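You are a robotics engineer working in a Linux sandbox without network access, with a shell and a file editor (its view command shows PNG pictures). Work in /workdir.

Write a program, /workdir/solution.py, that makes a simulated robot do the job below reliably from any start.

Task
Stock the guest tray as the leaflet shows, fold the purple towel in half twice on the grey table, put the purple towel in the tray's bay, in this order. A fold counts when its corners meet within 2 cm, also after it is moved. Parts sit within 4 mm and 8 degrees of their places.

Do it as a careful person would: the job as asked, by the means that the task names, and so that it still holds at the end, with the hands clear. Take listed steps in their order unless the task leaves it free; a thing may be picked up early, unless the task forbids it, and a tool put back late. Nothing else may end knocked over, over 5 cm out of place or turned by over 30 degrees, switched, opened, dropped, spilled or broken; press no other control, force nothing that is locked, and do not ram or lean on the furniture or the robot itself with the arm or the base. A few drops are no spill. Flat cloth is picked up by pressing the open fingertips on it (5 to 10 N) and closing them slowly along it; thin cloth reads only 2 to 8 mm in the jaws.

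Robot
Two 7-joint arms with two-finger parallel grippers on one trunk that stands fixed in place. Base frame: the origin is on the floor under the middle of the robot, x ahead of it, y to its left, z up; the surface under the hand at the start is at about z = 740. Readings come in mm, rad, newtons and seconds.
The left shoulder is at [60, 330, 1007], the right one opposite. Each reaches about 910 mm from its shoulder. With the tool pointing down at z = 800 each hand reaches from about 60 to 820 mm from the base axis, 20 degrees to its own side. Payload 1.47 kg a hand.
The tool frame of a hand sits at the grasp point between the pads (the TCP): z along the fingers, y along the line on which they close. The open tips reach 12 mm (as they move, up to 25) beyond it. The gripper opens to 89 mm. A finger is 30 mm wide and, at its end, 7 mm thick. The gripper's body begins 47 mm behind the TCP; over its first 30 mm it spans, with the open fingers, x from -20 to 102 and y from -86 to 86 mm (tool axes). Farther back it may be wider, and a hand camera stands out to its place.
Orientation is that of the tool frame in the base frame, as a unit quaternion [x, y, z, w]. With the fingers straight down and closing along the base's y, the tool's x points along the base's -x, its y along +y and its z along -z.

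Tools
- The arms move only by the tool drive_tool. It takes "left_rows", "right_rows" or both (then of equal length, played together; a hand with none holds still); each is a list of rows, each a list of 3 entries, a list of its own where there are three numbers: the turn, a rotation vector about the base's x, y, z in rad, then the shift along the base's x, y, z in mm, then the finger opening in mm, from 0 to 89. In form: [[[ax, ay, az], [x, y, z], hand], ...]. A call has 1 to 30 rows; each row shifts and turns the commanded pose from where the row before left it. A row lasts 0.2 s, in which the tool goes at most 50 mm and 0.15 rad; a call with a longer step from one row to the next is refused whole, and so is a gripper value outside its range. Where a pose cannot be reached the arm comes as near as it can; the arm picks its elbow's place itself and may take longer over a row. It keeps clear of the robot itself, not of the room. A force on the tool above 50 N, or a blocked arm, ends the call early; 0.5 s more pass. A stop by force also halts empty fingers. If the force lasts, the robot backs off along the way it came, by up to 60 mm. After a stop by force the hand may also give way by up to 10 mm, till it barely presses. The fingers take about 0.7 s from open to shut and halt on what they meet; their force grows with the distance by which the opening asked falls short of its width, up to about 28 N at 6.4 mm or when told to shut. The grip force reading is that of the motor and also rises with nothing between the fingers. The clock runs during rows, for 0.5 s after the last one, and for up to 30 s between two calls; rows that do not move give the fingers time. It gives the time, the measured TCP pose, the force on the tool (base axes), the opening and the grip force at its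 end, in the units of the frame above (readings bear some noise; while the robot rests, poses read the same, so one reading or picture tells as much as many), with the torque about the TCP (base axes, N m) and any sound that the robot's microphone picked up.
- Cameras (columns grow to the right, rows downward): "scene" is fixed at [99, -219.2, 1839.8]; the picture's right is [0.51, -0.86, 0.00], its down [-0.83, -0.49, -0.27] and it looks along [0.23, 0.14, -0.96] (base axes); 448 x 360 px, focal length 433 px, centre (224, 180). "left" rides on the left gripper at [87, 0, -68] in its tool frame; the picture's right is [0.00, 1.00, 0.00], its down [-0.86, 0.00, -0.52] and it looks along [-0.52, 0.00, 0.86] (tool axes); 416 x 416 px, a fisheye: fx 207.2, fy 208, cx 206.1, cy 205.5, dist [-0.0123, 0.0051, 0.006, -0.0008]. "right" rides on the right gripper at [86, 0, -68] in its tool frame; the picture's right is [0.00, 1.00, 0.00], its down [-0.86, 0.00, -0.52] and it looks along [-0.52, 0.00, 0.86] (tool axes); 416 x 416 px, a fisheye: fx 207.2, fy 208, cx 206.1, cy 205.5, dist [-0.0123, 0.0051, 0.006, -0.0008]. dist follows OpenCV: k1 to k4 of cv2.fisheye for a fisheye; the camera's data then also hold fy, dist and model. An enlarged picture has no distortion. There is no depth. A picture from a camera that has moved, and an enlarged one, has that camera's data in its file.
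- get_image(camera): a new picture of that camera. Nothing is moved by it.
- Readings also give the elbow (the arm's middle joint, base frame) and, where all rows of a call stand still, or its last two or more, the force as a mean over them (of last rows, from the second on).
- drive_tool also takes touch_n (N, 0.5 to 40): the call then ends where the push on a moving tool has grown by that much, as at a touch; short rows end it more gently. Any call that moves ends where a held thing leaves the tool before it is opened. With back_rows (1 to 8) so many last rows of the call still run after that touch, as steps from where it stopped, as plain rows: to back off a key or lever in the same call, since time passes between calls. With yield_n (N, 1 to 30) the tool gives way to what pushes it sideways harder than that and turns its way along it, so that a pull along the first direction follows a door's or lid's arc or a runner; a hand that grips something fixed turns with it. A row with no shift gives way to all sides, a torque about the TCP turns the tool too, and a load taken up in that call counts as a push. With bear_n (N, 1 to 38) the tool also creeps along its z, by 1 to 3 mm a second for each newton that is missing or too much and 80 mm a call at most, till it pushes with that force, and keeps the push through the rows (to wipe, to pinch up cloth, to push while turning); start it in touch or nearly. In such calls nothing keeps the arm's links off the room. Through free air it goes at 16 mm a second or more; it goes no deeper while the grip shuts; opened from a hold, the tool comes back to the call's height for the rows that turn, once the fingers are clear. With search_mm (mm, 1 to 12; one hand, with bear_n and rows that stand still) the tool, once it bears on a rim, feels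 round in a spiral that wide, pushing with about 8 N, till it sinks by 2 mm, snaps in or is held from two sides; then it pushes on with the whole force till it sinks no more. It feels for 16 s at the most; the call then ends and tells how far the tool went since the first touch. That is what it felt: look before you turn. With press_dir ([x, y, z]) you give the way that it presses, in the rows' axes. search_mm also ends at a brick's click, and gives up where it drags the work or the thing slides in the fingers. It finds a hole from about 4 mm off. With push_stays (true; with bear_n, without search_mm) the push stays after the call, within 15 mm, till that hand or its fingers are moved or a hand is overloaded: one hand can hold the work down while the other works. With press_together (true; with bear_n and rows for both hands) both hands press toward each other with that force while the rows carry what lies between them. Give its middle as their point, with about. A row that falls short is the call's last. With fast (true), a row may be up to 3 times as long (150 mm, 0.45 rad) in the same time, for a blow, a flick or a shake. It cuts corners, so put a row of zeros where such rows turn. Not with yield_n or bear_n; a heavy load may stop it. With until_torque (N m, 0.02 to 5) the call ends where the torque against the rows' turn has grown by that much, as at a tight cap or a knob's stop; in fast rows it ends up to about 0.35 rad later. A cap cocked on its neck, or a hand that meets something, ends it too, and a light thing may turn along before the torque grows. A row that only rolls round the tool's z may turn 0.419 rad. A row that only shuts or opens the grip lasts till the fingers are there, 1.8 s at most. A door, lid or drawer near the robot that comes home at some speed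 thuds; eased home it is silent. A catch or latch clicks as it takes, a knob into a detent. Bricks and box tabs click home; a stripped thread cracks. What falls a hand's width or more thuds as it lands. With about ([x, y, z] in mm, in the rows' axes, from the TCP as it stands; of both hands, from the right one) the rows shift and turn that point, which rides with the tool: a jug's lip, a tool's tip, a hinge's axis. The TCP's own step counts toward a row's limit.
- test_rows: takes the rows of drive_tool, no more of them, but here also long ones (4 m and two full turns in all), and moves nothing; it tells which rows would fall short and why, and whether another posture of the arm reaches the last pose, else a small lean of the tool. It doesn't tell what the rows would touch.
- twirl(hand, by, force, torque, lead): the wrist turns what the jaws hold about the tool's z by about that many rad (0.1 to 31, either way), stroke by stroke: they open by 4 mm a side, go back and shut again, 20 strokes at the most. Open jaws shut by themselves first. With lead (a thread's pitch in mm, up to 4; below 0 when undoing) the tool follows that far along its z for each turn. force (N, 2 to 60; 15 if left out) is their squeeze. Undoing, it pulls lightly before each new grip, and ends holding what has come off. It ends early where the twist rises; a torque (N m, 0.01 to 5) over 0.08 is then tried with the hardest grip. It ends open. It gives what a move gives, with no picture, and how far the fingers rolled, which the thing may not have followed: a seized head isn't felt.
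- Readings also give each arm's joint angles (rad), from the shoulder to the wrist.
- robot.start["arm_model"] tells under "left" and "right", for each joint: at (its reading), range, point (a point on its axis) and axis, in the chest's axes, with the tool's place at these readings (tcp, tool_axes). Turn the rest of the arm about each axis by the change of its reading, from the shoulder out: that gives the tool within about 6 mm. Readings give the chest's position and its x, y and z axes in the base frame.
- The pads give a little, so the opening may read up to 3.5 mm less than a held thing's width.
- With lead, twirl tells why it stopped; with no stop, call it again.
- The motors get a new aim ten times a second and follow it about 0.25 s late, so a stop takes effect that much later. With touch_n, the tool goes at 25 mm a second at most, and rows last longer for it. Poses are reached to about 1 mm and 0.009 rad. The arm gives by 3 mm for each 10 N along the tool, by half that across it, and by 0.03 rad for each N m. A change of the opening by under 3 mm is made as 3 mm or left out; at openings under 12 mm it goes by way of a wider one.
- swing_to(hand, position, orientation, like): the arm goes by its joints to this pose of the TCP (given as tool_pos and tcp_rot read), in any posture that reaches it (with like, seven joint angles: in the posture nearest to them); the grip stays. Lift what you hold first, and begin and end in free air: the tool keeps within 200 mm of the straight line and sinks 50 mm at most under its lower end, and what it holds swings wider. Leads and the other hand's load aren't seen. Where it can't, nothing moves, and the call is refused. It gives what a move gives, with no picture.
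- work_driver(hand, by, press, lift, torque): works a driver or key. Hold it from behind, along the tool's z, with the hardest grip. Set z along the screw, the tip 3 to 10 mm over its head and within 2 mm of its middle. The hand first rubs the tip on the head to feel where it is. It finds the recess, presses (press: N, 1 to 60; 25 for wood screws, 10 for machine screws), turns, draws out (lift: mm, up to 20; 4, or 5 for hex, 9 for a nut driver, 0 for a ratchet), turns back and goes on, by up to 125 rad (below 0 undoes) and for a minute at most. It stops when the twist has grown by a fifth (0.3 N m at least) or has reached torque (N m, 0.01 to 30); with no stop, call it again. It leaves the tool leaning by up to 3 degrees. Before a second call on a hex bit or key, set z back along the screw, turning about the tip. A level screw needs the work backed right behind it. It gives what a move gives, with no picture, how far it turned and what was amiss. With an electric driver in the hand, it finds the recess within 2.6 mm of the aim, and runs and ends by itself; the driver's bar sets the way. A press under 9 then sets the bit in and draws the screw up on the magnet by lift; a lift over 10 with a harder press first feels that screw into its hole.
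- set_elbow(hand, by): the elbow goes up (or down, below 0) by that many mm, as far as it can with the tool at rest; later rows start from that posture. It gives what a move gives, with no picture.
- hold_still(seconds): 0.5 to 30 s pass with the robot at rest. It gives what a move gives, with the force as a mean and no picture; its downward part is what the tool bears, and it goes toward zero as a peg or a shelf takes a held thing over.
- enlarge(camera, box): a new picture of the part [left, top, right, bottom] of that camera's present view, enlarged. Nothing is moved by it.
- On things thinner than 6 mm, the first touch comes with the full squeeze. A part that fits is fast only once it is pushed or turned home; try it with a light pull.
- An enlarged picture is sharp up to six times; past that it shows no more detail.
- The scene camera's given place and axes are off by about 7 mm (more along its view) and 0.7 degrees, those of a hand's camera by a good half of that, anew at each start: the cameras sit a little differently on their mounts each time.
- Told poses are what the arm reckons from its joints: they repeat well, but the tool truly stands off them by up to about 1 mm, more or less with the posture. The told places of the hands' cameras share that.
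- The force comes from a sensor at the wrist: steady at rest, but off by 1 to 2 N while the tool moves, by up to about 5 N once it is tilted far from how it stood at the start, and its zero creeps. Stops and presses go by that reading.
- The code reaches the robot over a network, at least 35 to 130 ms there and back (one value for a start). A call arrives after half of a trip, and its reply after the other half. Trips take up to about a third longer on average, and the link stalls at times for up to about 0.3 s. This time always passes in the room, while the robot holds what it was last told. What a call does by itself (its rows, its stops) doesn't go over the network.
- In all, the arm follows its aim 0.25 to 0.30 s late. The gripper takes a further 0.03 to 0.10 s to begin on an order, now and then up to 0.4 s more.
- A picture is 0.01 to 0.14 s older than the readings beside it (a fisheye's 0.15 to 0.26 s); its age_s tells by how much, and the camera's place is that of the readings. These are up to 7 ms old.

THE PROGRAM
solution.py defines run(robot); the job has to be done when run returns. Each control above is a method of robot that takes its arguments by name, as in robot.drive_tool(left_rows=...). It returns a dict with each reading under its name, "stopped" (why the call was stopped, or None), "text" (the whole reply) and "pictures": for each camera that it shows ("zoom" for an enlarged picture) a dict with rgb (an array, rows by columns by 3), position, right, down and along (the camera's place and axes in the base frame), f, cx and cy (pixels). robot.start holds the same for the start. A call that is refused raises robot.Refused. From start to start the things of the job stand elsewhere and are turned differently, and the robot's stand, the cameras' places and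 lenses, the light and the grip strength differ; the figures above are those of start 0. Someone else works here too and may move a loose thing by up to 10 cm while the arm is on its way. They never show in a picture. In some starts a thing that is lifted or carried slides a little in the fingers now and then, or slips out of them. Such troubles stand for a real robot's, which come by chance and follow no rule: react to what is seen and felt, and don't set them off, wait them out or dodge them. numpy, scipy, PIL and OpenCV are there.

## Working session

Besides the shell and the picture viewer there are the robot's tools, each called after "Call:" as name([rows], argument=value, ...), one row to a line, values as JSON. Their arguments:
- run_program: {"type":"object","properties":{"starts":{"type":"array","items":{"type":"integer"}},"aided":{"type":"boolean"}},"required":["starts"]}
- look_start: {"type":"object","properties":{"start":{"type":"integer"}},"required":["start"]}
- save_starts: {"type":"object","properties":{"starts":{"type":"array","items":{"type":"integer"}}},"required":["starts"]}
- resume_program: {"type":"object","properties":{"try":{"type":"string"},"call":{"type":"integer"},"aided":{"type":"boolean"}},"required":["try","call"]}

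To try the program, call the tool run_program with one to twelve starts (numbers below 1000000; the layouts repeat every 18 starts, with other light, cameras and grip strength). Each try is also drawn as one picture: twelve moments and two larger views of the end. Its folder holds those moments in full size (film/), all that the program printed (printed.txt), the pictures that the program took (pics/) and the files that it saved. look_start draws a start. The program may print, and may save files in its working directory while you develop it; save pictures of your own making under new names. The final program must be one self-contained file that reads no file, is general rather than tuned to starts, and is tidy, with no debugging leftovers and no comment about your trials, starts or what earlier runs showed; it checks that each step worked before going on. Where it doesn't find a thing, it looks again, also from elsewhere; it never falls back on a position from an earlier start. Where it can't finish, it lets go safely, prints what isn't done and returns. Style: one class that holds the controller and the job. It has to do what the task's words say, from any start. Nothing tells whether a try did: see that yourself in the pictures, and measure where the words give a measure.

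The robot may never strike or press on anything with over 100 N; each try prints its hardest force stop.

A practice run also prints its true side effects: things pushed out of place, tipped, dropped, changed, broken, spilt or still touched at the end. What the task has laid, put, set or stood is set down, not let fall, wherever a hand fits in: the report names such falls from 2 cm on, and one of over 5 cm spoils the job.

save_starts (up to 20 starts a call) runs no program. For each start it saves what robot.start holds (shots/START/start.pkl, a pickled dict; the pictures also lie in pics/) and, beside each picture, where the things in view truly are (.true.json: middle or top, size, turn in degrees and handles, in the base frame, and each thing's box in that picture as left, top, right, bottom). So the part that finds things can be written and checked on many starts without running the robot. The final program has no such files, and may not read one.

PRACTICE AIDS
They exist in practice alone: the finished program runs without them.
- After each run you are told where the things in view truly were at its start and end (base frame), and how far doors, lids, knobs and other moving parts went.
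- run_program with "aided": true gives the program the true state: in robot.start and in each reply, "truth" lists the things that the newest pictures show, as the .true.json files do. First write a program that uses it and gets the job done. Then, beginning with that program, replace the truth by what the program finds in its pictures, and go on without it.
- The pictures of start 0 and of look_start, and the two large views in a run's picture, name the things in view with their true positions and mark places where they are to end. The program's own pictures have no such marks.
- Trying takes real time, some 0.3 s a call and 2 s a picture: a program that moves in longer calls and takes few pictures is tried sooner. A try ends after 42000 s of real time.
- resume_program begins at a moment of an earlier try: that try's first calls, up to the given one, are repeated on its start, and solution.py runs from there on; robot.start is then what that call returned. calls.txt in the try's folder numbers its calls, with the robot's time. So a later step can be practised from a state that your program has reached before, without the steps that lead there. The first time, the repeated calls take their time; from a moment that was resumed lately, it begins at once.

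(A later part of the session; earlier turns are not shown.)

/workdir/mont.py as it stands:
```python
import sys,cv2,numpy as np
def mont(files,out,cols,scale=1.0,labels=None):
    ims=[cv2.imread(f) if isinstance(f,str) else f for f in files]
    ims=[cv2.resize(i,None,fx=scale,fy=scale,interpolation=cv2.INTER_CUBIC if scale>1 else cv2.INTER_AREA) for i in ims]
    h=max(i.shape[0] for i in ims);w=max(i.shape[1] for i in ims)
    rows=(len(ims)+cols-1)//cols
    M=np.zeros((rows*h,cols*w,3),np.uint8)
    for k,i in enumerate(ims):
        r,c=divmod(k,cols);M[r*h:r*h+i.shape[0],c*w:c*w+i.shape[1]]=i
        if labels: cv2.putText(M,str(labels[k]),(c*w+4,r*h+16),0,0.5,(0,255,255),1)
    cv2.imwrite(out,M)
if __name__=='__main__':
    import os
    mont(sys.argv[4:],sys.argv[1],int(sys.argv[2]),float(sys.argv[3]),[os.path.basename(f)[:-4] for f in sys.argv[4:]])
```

```bash
cd /workdir && cat dev/e10.py; ls runs | grep -E "^01[67]"; for r in runs/017_*; do echo $r; grep -E "FOLD|carry|SPREAD|pinch|  w" $r/out.txt | cut -c1-150; done | head -90; ls runs/017_start17 runs/017_start17/film
```

```text
def run(robot):
    b=B(robot); k=KEYS.index(round(float(b.st['pictures']['scene']['position'][0]),1)); t0=time.time()
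    F=[{},dict(lean1=0),dict(s2=86),dict(s2=60),dict(lean2=0.2),dict(g2=42),dict(g2=56),dict(H2=85),dict(sh=5),dict(sh=0),dict(ax=5)][k]
    C=[(55,50,0.3,0.3,15),(55,58,0.25,0.25,15),(55,68,0.2,0.2,15),(55,58,0.25,0.7,15),(40,58,0.25,0.25,15),(40,58,0.25,0.7,15),(70,58,0.25,0.25,15),(70,58,0.25,0.7,15),(86,58,0.25,0.5,15),(55,58,0.25,0.5,35),(25,58,0.25,0.5,15)][k]
    print(F,C)
    S=folds(b,**F)
    for tag in 'ABC': S=carry(b,S,*C,tag,dx=45*(tag=='A'))
    print('t',int(time.time()-t0))
016_start107
016_start125
016_start143
016_start161
016_start17
016_start179
016_start197
016_start35
016_start53
016_start71
016_start89
017_start107
017_start125
017_start143
017_start161
017_start17
017_start179
017_start197
017_start35
017_start53
017_start71
017_start89
runs/017_start107
  pinch w 4.8 22.1 [  3.  -1. 743.]
  pinch w 7.2 3.4 [  3.   0. 743.]
FOLD1 [ 5.  9. 11.] [-5. 12. 15.] top 15.0 [292.  12. 743.]
  pinch w 8.4 17.9 [  3.   1. 746.]
FOLD2     0,  0, 3   4,  7, 6  -2,  9,11  -2,  0,27 top 37 SPREAD 11 at [292.   7.] 4 deg
  pinch w 15.6 22.0 [  0.   5. 753.]
  w 14.1
A         0,  0, 3   2, -2, 9  -8, -4,13  -6,-19,26 top 46 SPREAD 20 at [332.  33.] 8 deg
  pinch w 15.9 20.0 [ -0.   5. 752.]
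  w 15.6
B         0,  0, 3   9,-26, 9   0,-24,14   5,-38,25 top 55 SPREAD 39 at [310.  52.] 15 deg
  pinch w 17.1 22.7 [  0.   6. 753.]
  w 15.9
C         0,  0, 3  10,-26, 9   2,-27,14   8,-41,26 top 60 SPREAD 42 at [298.  52.] 22 deg
runs/017_start125
  pinch w 4.3 27.5 [  4.  -1. 743.]
  pinch w 6.8 2.7 [  3.   0. 743.]
FOLD1 [ 3.  9. 12.] [-8. 12. 15.] top 15.0 [292.  12. 743.]
  pinch w 8.6 22.2 [  2.   1. 745.]
FOLD2     0,  0, 3   3,  8, 7  -1,  9,13   0, -2,26 top 41 SPREAD 11 at [291.   7.] 3 deg
  pinch w 14.4 25.4 [  0.   5. 753.]
  w 13.3
A         0,  0, 3 -12, -7, 7 -21, -7,11 -15,-21,27 top 41 SPREAD 26 at [358.  40.] -2 deg
  pinch w 14.0 27.0 [  1.   3. 752.]
  w 14.0
B         0,  0, 3  -3, 24,17 -11, 24,21  -6,  7,34 top 37 SPREAD 27 at [351.  17.] 1 deg
  pinch w 14.0 24.3 [  1.   5. 752.]
  w 13.7
C         0,  0, 3  -9, 26,16 -19, 24,20 -15,  5,32 top 43 SPREAD 31 at [359.  23.] 1 deg
runs/017_start143
  pinch w 4.3 27.5 [  4.   0. 744.]
  pinch w 6.8 4.6 [  2.  -0. 743.]
FOLD1 [ 1.  7. 13.] [-5.  9. 15.] top 15.0 [293.  12. 743.]
  pinch w 7.9 27.6 [  2.   1. 748.]
FOLD2     0,  0, 3   0,  7, 8  -1, 10,14  -1, -3,26 top 38 SPREAD 14 at [292.   7.] 4 deg
  pinch w 14.4 28.6 [  1.   3. 754.]
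  w 13.1
A         0,  0, 3   4, 16,17   0, 16,32  -1, -1,40 top 40 SPREAD 19 at [340.  10.] 4 deg
  pinch w 13.7 27.6 [  0.   3. 752.]
  w 13.1
B         0,  0, 3   3, 27, 3   0, 30,15   0, 12,34 top 39 SPREAD 30 at [339.   2.] 7 deg
  pinch w 13.1 28.2 [  1.   4. 752.]
  w 12.8
C         0,  0, 3   6, 26, 3   2, 31,17   2, 11,34 top 39 SPREAD 31 at [336.   2.] 10 deg
runs/017_start161
  pinch w 6.5 3.1 [  4.  -1. 744.]
  pinch w 6.8 3.7 [  3.   1. 743.]
FOLD1 [ 1.  2. 14.] [ 0.  5. 17.] top 17.0 [295.  13. 743.]
  pinch w 8.8 27.6 [  3.   3. 749.]
FOLD2     0,  0, 3   1,  1, 9   4, 16,10   0,  0,27 top 35 SPREAD 18 at [294.  10.] 3 deg
  pinch w 15.1 27.7 [  1.   4. 752.]
  w 14.3
A         0,  0, 3   0,  4, 8  -1, 16, 8  -8,  0,29 top 39 SPREAD 18 at [345.  22.] 1 deg
  pinch w 15.1 25.8 [  2.   4. 754.]
  w 14.3
B         0,  0, 3   0,  6, 7  -1, 17, 8  -4,  1,28 top 38 SPREAD 17 at [344.  31.] 1 deg
  pinch w 16.1 24.0 [  1.   5. 752.]
  w 14.8
C         0,  0, 3   3, 28, 9   3, 36,10  -3, 19,37 top 38 SPREAD 37 at [346.  21.] 3 deg
runs/017_start17
  pinch w 4.8 20.6 [  3.  -0. 744.]
  pinch w 7.3 2.7 [  2.   0. 743.]
FOLD1 [ 1.  7. 13.] [-7. 10. 15.] top 15.0 [292.  12. 743.]
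  pinch w 12.9 21.0 [  2.   4. 746.]
FOLD2     0,  0, 3   0,  6, 8  -1, 10,14  -1, -2,28 top 35 SPREAD 13 at [291.   9.] 4 deg
  pinch w 16.5 20.0 [  0.   6. 753.]
  w 16.0
A         0,  0, 3  15,  8, 8  13, 10,14  14, -5,26 top 41 SPREAD 18 at [320.  22.] 4 deg
  pinch w 16.8 20.4 [  1.   8. 754.]
  w 16.0
B         0,  0, 3   9,  5, 8   8,  6,14   8, -9,25 top 54 SPREAD 16 at [327.  33.] 1 deg
  pinch w 15.1 20.1 [  2.   5. 754.]
  w 14.0
C         0,  0, 3   7,  1, 8   7,  4,14   7,-11,26 top 59 SPREAD 16 at [330.  38.] 1 deg
runs/017_start179
  pinch w 4.8 22.0 [  2.  -2. 744.]
  pinch w 5.2 18.4 [  2.   1. 743.]
FOLD1 [-0. -4. 14.] [ 1. -0. 15.] top 15.0 [294.  13. 743.]
  pinch w 10.4 19.1 [  3.   3. 748.]
FOLD2     0,  0, 3   0, -3, 9   4, 18, 8  -1,  0,28 top 36 SPREAD 23 at [293.  11.] 3 deg
  pinch w 12.8 21.7 [  2.   2. 757.]
  w 12.4
A         0,  0, 3   3,-30, 9   4,-12,11   3,-27,27 top 40 SPREAD 31 at [327.  42.] 9 deg
  pinch w 14.8 22.0 [  0.   4. 756.]
  w 14.4
B         0,  0, 3   2,-51, 8   2,-29,10   0,-46,24 top 48 SPREAD 52 at [313.  55.] 17 deg
  pinch w 18.4 21.0 [ -1.   4. 755.]
  w 17.6
C         0,  0, 3 -11,-65, 8 -16,-43, 9 -14,-60,25 top 51 SPREAD 66 at [325.  79.] 15 deg
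runs/017_start17:
calls.txt
film
film.png
log.pkl
out.txt
p00_fold1.png
p01_fold2.png
p02_Alift.png
p03_Aend.png
p04_Blift.png
p05_Bend.png
p06_Clift.png
p07_Cend.png
pics
printed.txt
solution.py

runs/017_start17/film:
00_0s.png
01_12s.png
02_18s.png
03_31s.png
04_41s.png
05_50s.png
06_58s.png
07_65s.png
08_76s.png
09_88s.png
10_105s.png
11_109s.png
```

```bash
cd /workdir && for r in runs/017_*; do echo $r $(head -1 $r/out.txt); grep -E "FOLD2|^[ABC] " $r/out.txt | cut -c1-150; done; for r in runs/016_*; do echo $r $(head -1 $r/out.txt); grep -E "FOLD2|^[ABC] " $r/out.txt | cut -c1-150; done; python3 mont.py v/a.png 4 0.75 runs/017_start17/p0[0-3]*.png runs/017_start53/p0[0-3]*.png
```

```text
runs/017_start107 {'g2': 42} (40, 58, 0.25, 0.7, 15)
FOLD2     0,  0, 3   4,  7, 6  -2,  9,11  -2,  0,27 top 37 SPREAD 11 at [292.   7.] 4 deg
A         0,  0, 3   2, -2, 9  -8, -4,13  -6,-19,26 top 46 SPREAD 20 at [332.  33.] 8 deg
B         0,  0, 3   9,-26, 9   0,-24,14   5,-38,25 top 55 SPREAD 39 at [310.  52.] 15 deg
C         0,  0, 3  10,-26, 9   2,-27,14   8,-41,26 top 60 SPREAD 42 at [298.  52.] 22 deg
runs/017_start125 {'g2': 56} (70, 58, 0.25, 0.25, 15)
FOLD2     0,  0, 3   3,  8, 7  -1,  9,13   0, -2,26 top 41 SPREAD 11 at [291.   7.] 3 deg
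A         0,  0, 3 -12, -7, 7 -21, -7,11 -15,-21,27 top 41 SPREAD 26 at [358.  40.] -2 deg
B         0,  0, 3  -3, 24,17 -11, 24,21  -6,  7,34 top 37 SPREAD 27 at [351.  17.] 1 deg
C         0,  0, 3  -9, 26,16 -19, 24,20 -15,  5,32 top 43 SPREAD 31 at [359.  23.] 1 deg
runs/017_start143 {'H2': 85} (70, 58, 0.25, 0.7, 15)
FOLD2     0,  0, 3   0,  7, 8  -1, 10,14  -1, -3,26 top 38 SPREAD 14 at [292.   7.] 4 deg
A         0,  0, 3   4, 16,17   0, 16,32  -1, -1,40 top 40 SPREAD 19 at [340.  10.] 4 deg
B         0,  0, 3   3, 27, 3   0, 30,15   0, 12,34 top 39 SPREAD 30 at [339.   2.] 7 deg
C         0,  0, 3   6, 26, 3   2, 31,17   2, 11,34 top 39 SPREAD 31 at [336.   2.] 10 deg
runs/017_start161 {'sh': 5} (86, 58, 0.25, 0.5, 15)
FOLD2     0,  0, 3   1,  1, 9   4, 16,10   0,  0,27 top 35 SPREAD 18 at [294.  10.] 3 deg
A         0,  0, 3   0,  4, 8  -1, 16, 8  -8,  0,29 top 39 SPREAD 18 at [345.  22.] 1 deg
B         0,  0, 3   0,  6, 7  -1, 17, 8  -4,  1,28 top 38 SPREAD 17 at [344.  31.] 1 deg
C         0,  0, 3   3, 28, 9   3, 36,10  -3, 19,37 top 38 SPREAD 37 at [346.  21.] 3 deg
runs/017_start17 {} (55, 50, 0.3, 0.3, 15)
FOLD2     0,  0, 3   0,  6, 8  -1, 10,14  -1, -2,28 top 35 SPREAD 13 at [291.   9.] 4 deg
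A         0,  0, 3  15,  8, 8  13, 10,14  14, -5,26 top 41 SPREAD 18 at [320.  22.] 4 deg
B         0,  0, 3   9,  5, 8   8,  6,14   8, -9,25 top 54 SPREAD 16 at [327.  33.] 1 deg
C         0,  0, 3   7,  1, 8   7,  4,14   7,-11,26 top 59 SPREAD 16 at [330.  38.] 1 deg
runs/017_start179 {'sh': 0} (55, 58, 0.25, 0.5, 35)
FOLD2     0,  0, 3   0, -3, 9   4, 18, 8  -1,  0,28 top 36 SPREAD 23 at [293.  11.] 3 deg
A         0,  0, 3   3,-30, 9   4,-12,11   3,-27,27 top 40 SPREAD 31 at [327.  42.] 9 deg
B         0,  0, 3   2,-51, 8   2,-29,10   0,-46,24 top 48 SPREAD 52 at [313.  55.] 17 deg
C         0,  0, 3 -11,-65, 8 -16,-43, 9 -14,-60,25 top 51 SPREAD 66 at [325.  79.] 15 deg
runs/017_start197 {'ax': 5} (25, 58, 0.25, 0.5, 15)
FOLD2     0,  0, 3   2,  6, 8   4, 12,12   3, -1,26 top 37 SPREAD 14 at [293.   7.] 3 deg
A         0,  0, 3   3,  6, 7   6, 11,12   6, -4,25 top 36 SPREAD 15 at [327.  14.] 11 deg
B         0,  0, 3   3,  5, 7   4,  7,13   6, -7,24 top 55 SPREAD 15 at [315.  19.] 16 deg
C         0,  0, 3   2,  3, 8   3,  6,13   4,-11,24 top 63 SPREAD 17 at [307.  25.] 18 deg
runs/017_start35 {'lean1': 0} (55, 58, 0.25, 0.25, 15)
FOLD2     0,  0, 3   2,  6, 7   0,  8,13  -1, -2,26 top 37 SPREAD 12 at [290.   9.] 3 deg
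A         0,  0, 3  10, 24,15  11, 27,21  11, 11,36 top 39 SPREAD 30 at [325.   0.] 9 deg
B         0,  0, 3  13, 21,16  11, 23,22  13,  6,37 top 41 SPREAD 26 at [321.   8.] 11 deg
C         0,  0, 3  11, 21,18  10, 22,24  12,  5,37 top 37 SPREAD 25 at [319.  17.] 11 deg
runs/017_start53 {'s2': 86} (55, 68, 0.2, 0.2, 15)
FOLD2     0,  0, 3   0,  7, 8   1,  8,14   0, -3,26 top 38 SPREAD 13 at [293.   8.] 3 deg
A         0,  0, 7  -3,  0,17  -9, -3,22  -7,-19,32 top 35 SPREAD 21 at [343.  34.] 5 deg
B         0,  0, 3   4, 21,17  -5, 16,24  -1,  1,34 top 36 SPREAD 22 at [339.  14.] 11 deg
C         0,  0, 3   3, 28, 4  -4, 25,14  -2,  9,34 top 38 SPREAD 28 at [339.   7.] 16 deg
runs/017_start71 {'s2': 60} (55, 58, 0.25, 0.7, 15)
FOLD2     0,  0, 3   2,  6, 7  -2,  7,12  -1, -6,28 top 36 SPREAD 14 at [291.  10.] 3 deg
A         0,  0, 4   5,  5, 8  -2,  4,12  -1,-12,28 top 37 SPREAD 19 at [329.  16.] 10 deg
B         0,  0, 3   2,  4, 8  -4,  2,13  -4,-16,27 top 37 SPREAD 22 at [328.  25.] 11 deg
C         0,  0, 3   2,  3, 8  -4,  0,13  -4,-19,29 top 39 SPREAD 24 at [323.  30.] 15 deg
runs/017_start89 {'lean2': 0.2} (40, 58, 0.25, 0.25, 15)
FOLD2     0,  0, 3   0,  5, 9   0,  8,14  -2, -4,28 top 36 SPREAD 14 at [294.  10.] 3 deg
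A         0,  0, 3   2,  6, 7   1,  6,14   0, -7,27 top 40 SPREAD 14 at [326.  11.] 13 deg
B         0,  0, 3   1,  3, 8   3,  6,14   4, -8,26 top 50 SPREAD 15 at [310.  16.] 17 deg
C         0,  0, 3   1,  3, 8   2,  4,14   3,-10,26 top 59 SPREAD 15 at [306.  25.] 17 deg
runs/016_start107 {'g1': 32, 'g2': 36, 'over': 8} ('spine', 70, 58, 0.22, 30)
FOLD2     0,  0, 3 -12,  7, 7 -16,  7,12   1,  1,24 top 39 SPREAD 19 at [297.  11.] 2 deg
A         0,  0, 3  -7, 37, 3 -21, 32,18   0, 23,32 top 42 SPREAD 39 at [300.  -5.] 8 deg
B         0,  0, 3  -6, 11, 3 -15,  7,14   5, -3,25 top 45 SPREAD 24 at [291.  29.] 6 deg
runs/016_start125 {'H2': 50, 'over': 8} ('spine', 60, 36, 0.35, 30)
FOLD2     0,  0, 3  -2,  9, 8 -16, -2,11  -7,-10,28 top 33 SPREAD 20 at [291.  10.] 5 deg
A         0,  0, 3  -3, 11, 3 -28,-17, 1 -18,-24,24 top 45 SPREAD 39 at [293.  18.] 4 deg
B         0,  0, 3  -3, 15, 3 -36,-23, 1 -27,-36,21 top 50 SPREAD 57 at [302.  24.] 1 deg
runs/016_start143 {'H2': 80, 'over': 8} ('far', 61, 45, 0.3, 40)
FOLD2     0,  0, 3  -3,  8, 8 -10,  7,12  -3,  0,27 top 32 SPREAD 13 at [293.   8.] 3 deg
A         0,  0, 3  -1, 20, 4 -13, 23, 7 -10, 14,27 top 32 SPREAD 27 at [300.  -5.] 3 deg
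B         0,  0, 3  -7, 24, 3 -33, 25, 3 -33, 10,23 top 33 SPREAD 42 at [325.   1.] -4 deg
runs/016_start161 {'lean2': 0.7, 'over': 8} ('far', 61, 62, 0.2, 40)
FOLD2     0,  0, 3   0, 10,10 -21,-24,11 -15,-36,28 top 31 SPREAD 49 at [292.  10.] 7 deg
A         0,  0, 3  -7, 16, 7 -25, -8, 4 -11,-19,27 top 34 SPREAD 36 at [294.  -5.] 9 deg
B         0,  0, 3  -1, 17, 7 -26, -7, 3 -11,-18,26 top 40 SPREAD 37 at [293. -11.] 12 deg
runs/016_start17 {} ('spine', 86, 45, 0.3, 0)
FOLD2     0,  0, 3  -1,  8,10 -15,-15,13  -9,-23,28 top 34 SPREAD 32 at [290.   9.] 5 deg
A         0,  0, 3  13, 11, 3 -14, 27,22 -13,  8,36 top 57 SPREAD 32 at [297. -25.] 16 deg
B         0,  0, 3   4, 21, 2 -23, 45,29 -19, 23,44 top 44 SPREAD 52 at [315. -30.] 16 deg
runs/016_start179 {'g2': 50, 'over': 8, 's2': 70} ('far', 85, 45, 0.3, 40)
FOLD2     0,  0, 3  -1,  8, 8  -6,  8,13  -1,  0,27 top 37 SPREAD 11 at [290.   8.] 4 deg
A         0,  0, 3   6, 18, 3 -25, 27, 3 -18, 20,19 top 40 SPREAD 37 at [301. -32.] 14 deg
B         0,  0, 3   4, 21, 3 -34, 25, 3 -72, 38,32 top 55 SPREAD 82 at [356. -62.] 8 deg
runs/016_start197 {'lean1': 0.3, 'over': 14} ('far', 40, 45, 0.3, 40)
FOLD2     0,  0, 3  -3,  9, 8 -11, 11,12  -1,  4,29 top 36 SPREAD 16 at [292.   8.] 4 deg
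A         0,  0, 3  -5, 15, 6 -40,  5, 3 -26,  2,25 top 41 SPREAD 41 at [324.  12.] 1 deg
B         0,  0, 3   8, 23, 3 -44, 18, 3 -27, 15,19 top 44 SPREAD 53 at [321. -19.] 12 deg
runs/016_start35 {'over': 8} ('spine', 86, 45, 0.3, 30)
FOLD2     0,  0, 3  -5, 10, 8 -16, -4,13  -6,-13,27 top 32 SPREAD 24 at [293.  11.] 3 deg
A         0,  0, 3  -4, 10, 7 -19, -9,11  -9,-25,28 top 36 SPREAD 36 at [294.  22.] 4 deg
B         0,  0, 3 -11,  6, 3 -29,-17, 9 -21,-34,27 top 36 SPREAD 42 at [305.  40.] 2 deg
runs/016_start53 {'lean1': 0.1, 'over': 8, 's2': 86} ('spine', 55, 45, 0.3, 0)
FOLD2     0,  0, 3  -4,  8, 7  -2, 11,13   1, -2,26 top 34 SPREAD 14 at [292.   7.] 3 deg
A         0,  0, 3  -7, 10, 7 -12,  8,12  -4, -6,27 top 42 SPREAD 17 at [296.  14.] 3 deg
B         0,  0, 3  -5, 11, 7 -10, 10,12   0, -4,26 top 44 SPREAD 18 at [292.  18.] 4 deg
runs/016_start71 {'H1': 85, 'over': 8, 's2': 45} ('spine', 55, 45, 0.3, 30)
FOLD2     0,  0, 3   0,  8, 9 -18,-14,11 -14,-23,29 top 33 SPREAD 35 at [289.  14.] 4 deg
A         0,  0, 3  11, 33, 3 -14, 10,11 -18, -8,27 top 53 SPREAD 51 at [293.   0.] -0 deg
B         0,  0, 3  12,  6, 2 -29, 24, 3 -32, 10,23 top 55 SPREAD 46 at [316. -11.] -11 deg
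runs/016_start89 {'lean2': 0.3, 'over': 8} ('spine', 35, 45, 0.3, 30)
FOLD2     0,  0, 3  -2,  8, 8 -10, 11,12  -1,  2,30 top 35 SPREAD 16 at [291.   9.] 3 deg
A         0,  0, 3  -1, 23, 3  -2, 30, 6   6, 18,24 top 48 SPREAD 31 at [279. -11.] 11 deg
B         0,  0, 3  -3, 19, 3  -9, 23, 8  -4,  9,24 top 53 SPREAD 25 at [277.  -8.] 11 deg
```

View /workdir/v/a.png

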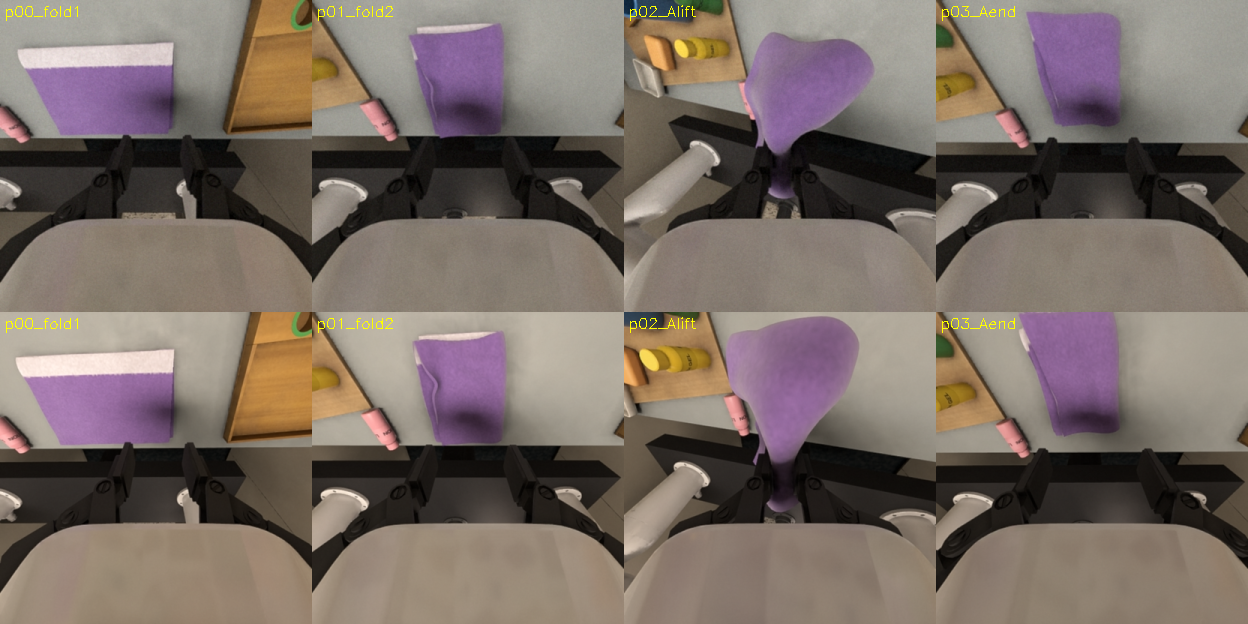

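```bash
cd /workdir && grep -v servo runs/021_start6/out.txt | cut -c1-150 | sed -n 17,125p; grep -v servo runs/021_start0/out.txt | cut -c1-150 | sed -n '/stock yellow/,$p'
```

```text
   cam left [ 2.3  7.7 -8. ] [-3.   2.2 -3.8]
   cam right [-4.5  1.   1.9] [ 7.2 -3.4  0.3]
stock dish [t25 c21 cpu40]
   plan dish left [ 510. -150.  753.] cost 4.6 w56/72 lean/swivel [0.  0.4 0.  0.3]
 pick  [t63 c24 cpu43]
    pic13 dish [418.3 292.1 758. ] yaw 19 r0.77 err [-0.7 -0.9  0. ] tilt 0/0 yaw -0.3
     touch False [ 0.2  0.1 -0.7] [ 2.3 -1.7 -1.6] F [-0.2, -0.2, 0.1]
    grip 46 -> 56.0 26N [418.5 292.3 778.4] F [-0.4, 0.0, 0.1]
 put False [t73 c30 cpu43]
    pic14 dish [ 510.3 -151.2  774.3] yaw -30 r0.70 err [-0.7 -0.2  0.3] tilt 0/1 yaw 0.0
    hold change [ 0.7  0.8 -1.3] [-0.1  0.2 -0.1]
      stop: stopped in row 11 (left hand): the force on the tool changed by as muc
     touch True [ 1.2 -0.9  7.4] [-2.   6.3  0.8] F [-0.2, -0.1, 1.0]
    grip 64 -> 64.0 0N [ 509.8 -149.1  773.2] F [-0.1, 0.0, 0.0]
    grip 89 -> 88.8 0N [ 509.8 -150.1  832.4] F [-0.2, -0.1, 0.2]
    pic15 dish [ 511.7 -150.9  754.9] yaw -30 r0.77 err [-0.3  0.1  0.9] tilt 0/0 yaw 0.0
    misfit [434.2  13.1  55.5] False
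   plan dish right direct cost 0.0 w56/72 lean/swivel [ 0.  -0.9  0.  -0.9]
 pick  [t95 c43 cpu46]
    pic16 dish [ 511.7 -151.3  754.8] yaw -30 r0.75 err [-0.3 -0.3  0.8] tilt 0/0 yaw 0.1
     touch False [ 0.2  0.5 -1. ] [-1.2  0.6 -3.3] F [0.1, 0.4, -0.1]
    grip 46 -> 56.0 26N [ 512.  -151.1  774.8] F [0.1, 0.5, 0.1]
 put True [t107 c49 cpu47]
    pic17 dish [ 378.7 -564.4  788.5] yaw -85 r0.61 err [-1.3 -0.4  0.5] tilt 2/1 yaw -0.4
    pic18 tray [ 457.  -469.7  740. ] yaw -85 r0.79 err [-0.   0.3] tilt 0/0 yaw -0.3
    hold change [ 0.1  1.1 -0.5] [-0.2  1.6  0.1]
      stop: stopped in row 6 (right hand): the force on the tool changed by as muc
     touch True [-0.2 -0.   7.6] [-1.4  3.2 -0.4] F [-0.3, 0.7, -0.2]
    pic19 dish [ 378.1 -563.9  788.1] yaw -85 r0.61 err [-0.9 -0.9  0.1] tilt 0/1 yaw -0.3
    pic20 tray [ 457.4 -469.5  740. ] yaw -85 r0.76 err [0.4 0.5] tilt 0/0 yaw -0.4
    hold change [ 0.2  0.1 -0. ] [-0.  -0.   0.1]
      stop: stopped in row 5 (right hand): the force on the tool changed by as muc
     touch True [-0.1  0.1  6.1] [ 3.6 -2.9  0.9] F [-0.4, 0.6, -0.3]
    pic21 dish [ 379.1 -564.   788.1] yaw -86 r0.58 err [-0.9 -1.   1.1] tilt 0/1 yaw -0.7
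    pic22 tray [ 457.  -469.6  740. ] yaw -85 r0.78 err [-0.   0.4] tilt 0/0 yaw -0.3
    hold change [ 0.3 -0.  -0.4] [-0.1  0.6  0.3]
      stop: stopped in row 6 (right hand): the force on the tool changed by as muc
     touch True [-0.8 -0.1  6. ] [ 6.7 -3.   2.9] F [-0.4, 0.5, -0.2]
    pic23 dish [ 378.2 -563.8  787.2] yaw -85 r0.59 err [-0.8 -0.8  0.2] tilt 0/2 yaw -0.2
    pic24 tray [ 456.9 -469.9  740. ] yaw -85 r0.76 err [-0.1  0.1] tilt 0/0 yaw -0.3
    hold change [-0.   0.   0.4] [ 0.1 -0.1 -0.1]
      stop: stopped in row 6 (right hand): the force on the tool changed by as muc
     touch True [-0.6  0.2  5.6] [1.8 0.2 1.7] F [-0.9, 0.9, 0.1]
    pic25 dish [ 378.7 -564.1  788.2] yaw -85 r0.61 err [-1.3 -1.1  0.2] tilt 0/1 yaw -0.5
    pic26 tray [ 456.9 -470.   740. ] yaw -85 r0.77 err [-0.1 -0. ] tilt 0/0 yaw -0.3
    hold change [-0.  -0.2  0. ] [ 0.1 -0.1  0.1]
      stop: stopped in row 6 (right hand): the force on the tool changed by as muc
     touch True [-0.3  0.3  5.4] [-0.6 -2.3 -1. ] F [-0.5, 0.5, -0.3]
    pic27 dish [ 378.8 -563.4  788.3] yaw -85 r0.61 err [-1.2 -0.4  0.3] tilt 0/1 yaw -0.3
    pic28 tray [ 456.8 -469.7  740. ] yaw -85 r0.77 err [-0.2  0.3] tilt 0/0 yaw -0.2
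    hold change [-0.3  0.1 -0.1] [-0.   0.4 -0. ]
      stop: stopped in row 6 (right hand): the force on the tool changed by as muc
     touch True [-0.7  0.2  5.4] [ 2.4  2.  -2.5] F [-1.1, 0.6, -0.5]
 put False [t144 c96 cpu50]
    pic29 dish [ 508.8 -149.5  772.6] yaw -29 r0.72 err [-0.2 -0.5  0.6] tilt 2/1 yaw -0.3
    hold change [-0.4 -0.1  0. ] [ 0.2 -1.8 -0.5]
      stop: stopped in row 10 (right hand): the force on the tool changed by as mu
     touch True [ 0.9 -0.4  7.2] [0.9 1.1 2. ] F [-0.2, -0.3, 0.7]
    grip 64 -> 64.0 0N [ 511.2 -149.7  774.3] F [-0.1, 0.3, -0.2]
    grip 89 -> 88.8 0N [ 511.7 -149.9  833.8] F [0.0, 0.4, -0.1]
    pic30 dish [ 511.  -149.9  754.7] yaw -30 r0.77 err [-0.  -0.9  0.7] tilt 0/0 yaw 0.0
    misfit [434.7  13.3  55.3] False
   plan dish right direct cost 0.0 w56/72 lean/swivel [ 0.  -0.9  0.  -0.9]
 pick  [t156 c106 cpu53]
    pic31 dish [ 511.1 -150.   754.7] yaw -30 r0.78 err [ 0.1 -1.   0.7] tilt 0/0 yaw -0.0
     touch False [-0.7 -0.1 -0.5] [ 3.   1.9 -0.2] F [0.3, 0.3, 0.0]
    grip 46 -> 56.0 26N [ 511.3 -150.3  775.5] F [0.2, 0.3, 0.6]
 put True [t166 c112 cpu53]
    pic32 dish [ 377.5 -563.3  787.7] yaw -86 r0.61 err [-0.5 -0.3  0.7] tilt 2/0 yaw -0.5
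    pic33 tray [ 456.9 -469.8  740. ] yaw -85 r0.78 err [-0.1  0.2] tilt 0/0 yaw -0.2
    hold change [0.1 1.  0.2] [-0.2  1.4  0.3]
      stop: stopped in row 9 (right hand): the force on the tool changed by as muc
     touch True [-0.9 -0.4  3.2] [-4.5 -3.8  1.7] F [-0.2, 0.5, 0.7]
    grip 64 -> 64.0 0N [ 378.9 -564.9  790.4] F [0.1, 0.2, 0.2]
    grip 89 -> 88.8 0N [ 379.  -565.3  850.5] F [0.2, 0.3, -0.3]
    pic34 dish [ 378.  -564.1  768.7] yaw -85 r0.75 err [-1.  -0.1  0.7] tilt 0/0 yaw 0.2
    misfit [0.9 0.7 0.6] True
stock rack [t179 c123 cpu54]
   plan rack left [ 510.  -150.   748.5] cost 7.9 w70/86 lean/swivel [0.1 0.3 0.2 1.9]
 pick  [t186 c125 cpu57]
    pic35 rack [310.6 303.7 751.6] yaw 102 r0.68 err [ 1.6 -0.3  1.6] tilt 13/17 yaw 0.2
     touch False [ 0.6 -0.1 -0.1] [ 1.2 -2.4  1.2] F [-0.3, 0.0, 0.1]
    grip 60 -> 60.0 0N [309.7 303.2 772.1] F [-0.3, 0.0, 0.2]
  !! TROUBLE RuntimeError('the rack is not between the fingers')
 let_go left [t195 c130 cpu57]
 search rack left [t196 c131 cpu57]
    pic38 rack [305.5 371.4 744.5] yaw 97 r0.55 err [-0.5 -0.6  0.5] tilt 0/0 yaw -0.6
   plan rack left [ 345.  -150.   748.5] cost 6.5 w44/60 lean/swivel [0.2 1.6 0.2 1. ]
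 pick  [t215 c139 cpu60]
    pic39 rack [305.5 370.5 744.5] yaw 98 r0.75 err [-0.5 -1.5  0.5] tilt 0/0 yaw -0.4
     touch False [ 0.3 -0.2 -0.2] [ 0.2 -0.3 -1.3] F [0.0, -0.2, 0.3]
    grip 34 -> 44.0 26N [306.6 365.7 770.5] F [0.1, 0.0, 0.6]
 put False [t225 c145 cpu61]
    pic40 rack [ 346.6 -150.2  767.5] yaw 0 r0.61 err [-0.4 -0.2  0.5] tilt 0/0 yaw 0.1
    hold change [1.4 0.7 0.4] [ 0.1 -0.4  0. ]
      stop: stopped in row 11 (left hand): the force on the tool changed by as muc
     touch True [ 0.  -0.9  7.3] [-3.2 -1.6 -2.5] F [0.1, -0.8, 1.7]
    grip 52 -> 52.0 0N [ 339.  -149.8  774.3] F [-0.2, -0.2, 0.0]
    grip 89 -> 88.8 0N [ 335.2 -149.4  834. ] F [-0.1, -0.1, 0.0]
    pic41 rack [ 345.2 -150.9  751.1] yaw -1 r0.77 err [ 0.2 -0.9  1.1] tilt 1/0 yaw 0.4
    misfit [414.7  15.4  84.6] False
   plan rack right direct cost 0.1 w44/60 lean/swivel [ 0.  -0.6  0.  -0.9]
 pick  [t248 c158 cpu64]
    pic42 rack [ 345.3 -150.7  750.6] yaw -1 r0.76 err [ 0.3 -0.7  0.6] tilt 1/0 yaw 0.5
     touch False [ 1.3 -0.   0.4] [-0.3  1.9  1.1] F [-0.1, 0.5, 0.1]
    grip 34 -> 44.0 26N [ 346.7 -151.   773.6] F [0.0, 0.3, 0.1]
 put True [t258 c164 cpu65]
    pic43 rack [ 380.3 -568.4  803.3] yaw -85 r0.53 err [ 1.3 -6.4  6.3] tilt 3/0 yaw -0.2
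    pic44 tray [ 456.9 -469.9  740. ] yaw -85 r0.77 err [-0.1  0.1] tilt 0/0 yaw -0.2
stock yellow [t287 c175 cpu65]
   plan yellow right direct cost 0.0 w28/44 lean/swivel [0.  0.9 0.  0.9]
 pick  [t287 c176 cpu69]
    pic46 yellow [389.4 157.8 790. ] yaw 13 r0.66 err [-0.6  0.8  0. ] tilt 0/0 yaw 0.0
     touch False [-0.  -0.4  0.4] [ 5.6  0.7 -8. ] F [0.3, -0.5, 0.6]
    grip 18 -> 28.0 23N [389.4 157.5 819. ] F [0.0, -0.3, 1.3]
 put True [t303 c182 cpu69]
    pic47 yellow [ 388.7 -228.1  818. ] yaw -23 r0.64 err [-0.3 -0.1 -1. ] tilt 2/0 yaw 0.0
    pic48 tray [ 434.9 -357.5  740. ] yaw 82 r0.82 err [-0.1  0.5] tilt 0/0 yaw 0.1
    hold change [-1.  -0.1  1.3] [ 0.1  1.8 -0.1]
      stop: stopped in row 17 (right hand): the force on the tool changed by as mu
     touch True [0.9 0.1 1.9] [-1.9  2.3  2.8] F [0.6, -0.4, 0.8]
    grip 36 -> 35.6 0N [ 392.3 -225.2  817.2] F [0.6, -0.4, 0.8]
    grip 89 -> 88.8 0N [ 391.5 -224.3  877.3] F [0.7, -0.3, 0.5]
    pic49 yellow [ 391.2 -227.1  789.1] yaw -17 r0.60 err [0.2 0.9 1.1] tilt 1/0 yaw 0.0
    misfit [0.5 1.1 1.1] True
stock pink [t317 c192 cpu70]
   plan pink right direct cost 1.7 w28/44 lean/swivel [0.  0.2 0.  0.3]
 pick  [t317 c193 cpu73]
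    pic50 pink [328.4 195.2 790. ] yaw 7 r0.58 err [0.4 0.2 0. ] tilt 0/0 yaw 0.0
     touch False [ 1.1 -0.3  0.2] [-1.2  1.6 -3.6] F [0.6, -0.3, 0.7]
    grip 18 -> 27.6 24N [329.5 194.9 818.4] F [0.6, -0.3, 0.9]
 put True [t332 c199 cpu73]
    pic51 pink [ 346.4 -257.   819.1] yaw -53 r0.54 err [-0.6 -0.  -0.9] tilt 2/0 yaw 0.0
    pic52 tray [ 435.1 -357.9  740. ] yaw 82 r0.85 err [0.1 0.1] tilt 0/0 yaw -0.0
    hold change [-0.9  0.   0.9] [-0.2  1.8 -0.1]
      stop: stopped in row 17 (right hand): the force on the tool changed by as mu
     touch True [1.  0.5 1.7] [-0.7  1.2  0.3] F [0.5, -0.3, 0.9]
    grip 36 -> 35.6 0N [ 348.7 -256.   816.6] F [0.6, -0.4, 0.6]
    grip 89 -> 88.8 0N [ 348.8 -255.9  876.9] F [0.4, -0.4, 0.4]
    pic53 pink [ 347.8 -256.7  787.8] yaw -49 r0.59 err [ 0.8  0.3 -0.2] tilt 2/0 yaw 0.0
    misfit [1.4 0.1 1.8] True
stock green [t350 c211 cpu74]
   plan green right direct cost 0.0 w28/44 lean/swivel [ 0.  -0.4  0.  -0.3]
 pick  [t350 c212 cpu78]
    pic54 green [308.6 240.9 790. ] yaw -9 r0.65 err [ 0.6 -0.1  0. ] tilt 0/0 yaw 0.0
     touch False [0.7 0.3 0.7] [ 1.1  2.6 -4. ] F [0.7, 0.1, 0.6]
    grip 18 -> 27.6 24N [309.3 240.9 818.6] F [0.8, -0.3, 0.7]
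 put True [t366 c218 cpu78]
    pic55 green [ 388.3 -300.4  829.8] yaw -68 r0.30 err [ 7.3 -2.4 10.8] tilt 3/0 yaw 0.0
    pic56 tray [ 435.  -357.8  740. ] yaw 82 r0.83 err [0.  0.2] tilt 0/0 yaw -0.0
    hold change [  7.2   0.1 -10.2] [ 0.2 -3.5  0. ]
    pic57 green [ 377.  -291.3  807.4] yaw -113 r0.60 err [ 0.  -0.3 -0.6] tilt 5/4 yaw 0.0
    pic58 tray [ 435.1 -358.2  740. ] yaw 82 r0.81 err [ 0.1 -0.2] tilt 0/0 yaw -0.0
    hold change [-8.3  0.3 11.2] [0.1 4.7 0. ]
    pic59 green [ 381.  -298.1  819.9] yaw -113 r0.63 err [-1.   0.9 -1.1] tilt 0/1 yaw 0.0
    pic60 tray [ 434.8 -358.1  740. ] yaw 82 r0.79 err [-0.2 -0.1] tilt 0/0 yaw -0.0
    hold change [-0.5 -0.1  0.3] [-0.2  0.4  0. ]
      stop: stopped in row 17 (right hand): the force on the tool changed by as mu
     touch True [ 0.5 -0.1  1.5] [-3.3 -3.  -0. ] F [0.7, -0.5, 0.9]
    grip 36 -> 35.6 0N [ 382.1 -299.1  817. ] F [0.7, -0.5, 0.3]
    grip 89 -> 88.8 0N [ 382.  -299.9  877.3] F [0.8, -0.2, 0.4]
    pic61 green [ 382.8 -300.2  788. ] yaw -115 r0.64 err [ 0.8 -2.2  0. ] tilt 4/0 yaw 0.0
    misfit [2.8 0.  3.7] True
stock mug [t390 c238 cpu80]
   plan mug right direct cost 0.4 w57/73 lean/swivel [ 0.   0.   0.  -0.1]
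 pick  [t390 c239 cpu83]
    pic62 mug [397.5 226.8 790. ] yaw -3 r0.37 err [-0.5 -0.2  0. ] tilt 0/0 yaw 0.0
     touch False [ 0.7  0.2 -0.8] [-7.2  0.5  0. ] F [0.6, -0.4, 0.4]
    grip 47 -> 55.2 27N [398.5 226.9 826.4] F [0.8, -0.4, 0.6]
 put True [t406 c245 cpu83]
    pic63 mug [ 453.4 -272.7  820.6] yaw -53 r0.65 err [-0.6  0.3  0.6] tilt 0/0 yaw 0.0
    pic64 tray [ 434.5 -357.5  740. ] yaw 82 r0.64 err [-0.5  0.5] tilt 0/0 yaw -0.0
    hold change [-0.5 -0.1 -0.6] [ 0.1 -0.5  0.4]
      stop: stopped in row 17 (right hand): the force on the tool changed by as mu
     touch True [ 0.4 -0.1  2.5] [-5.5  2.7 -0. ] F [0.5, -0.4, 0.3]
    grip 65 -> 64.8 0N [ 452.3 -271.6  824.6] F [0.6, -0.3, 0.5]
    grip 89 -> 88.8 0N [ 451.4 -271.7  884.2] F [0.7, -0.4, 0.3]
    pic65 mug [ 452.1 -271.4  788.4] yaw -58 r0.34 err [ 0.1 -0.4  0.4] tilt 1/0 yaw 0.0
    misfit [0.3 0.4 0.8] True
fold_towel  [t422 c255 cpu84]
stow_towel  [t422 c255 cpu84]
let_go left [t422 c255 cpu84]
let_go right [t423 c256 cpu84]
END t427 calls 258 pics 66 cpu 84 left bulges 503 519
```

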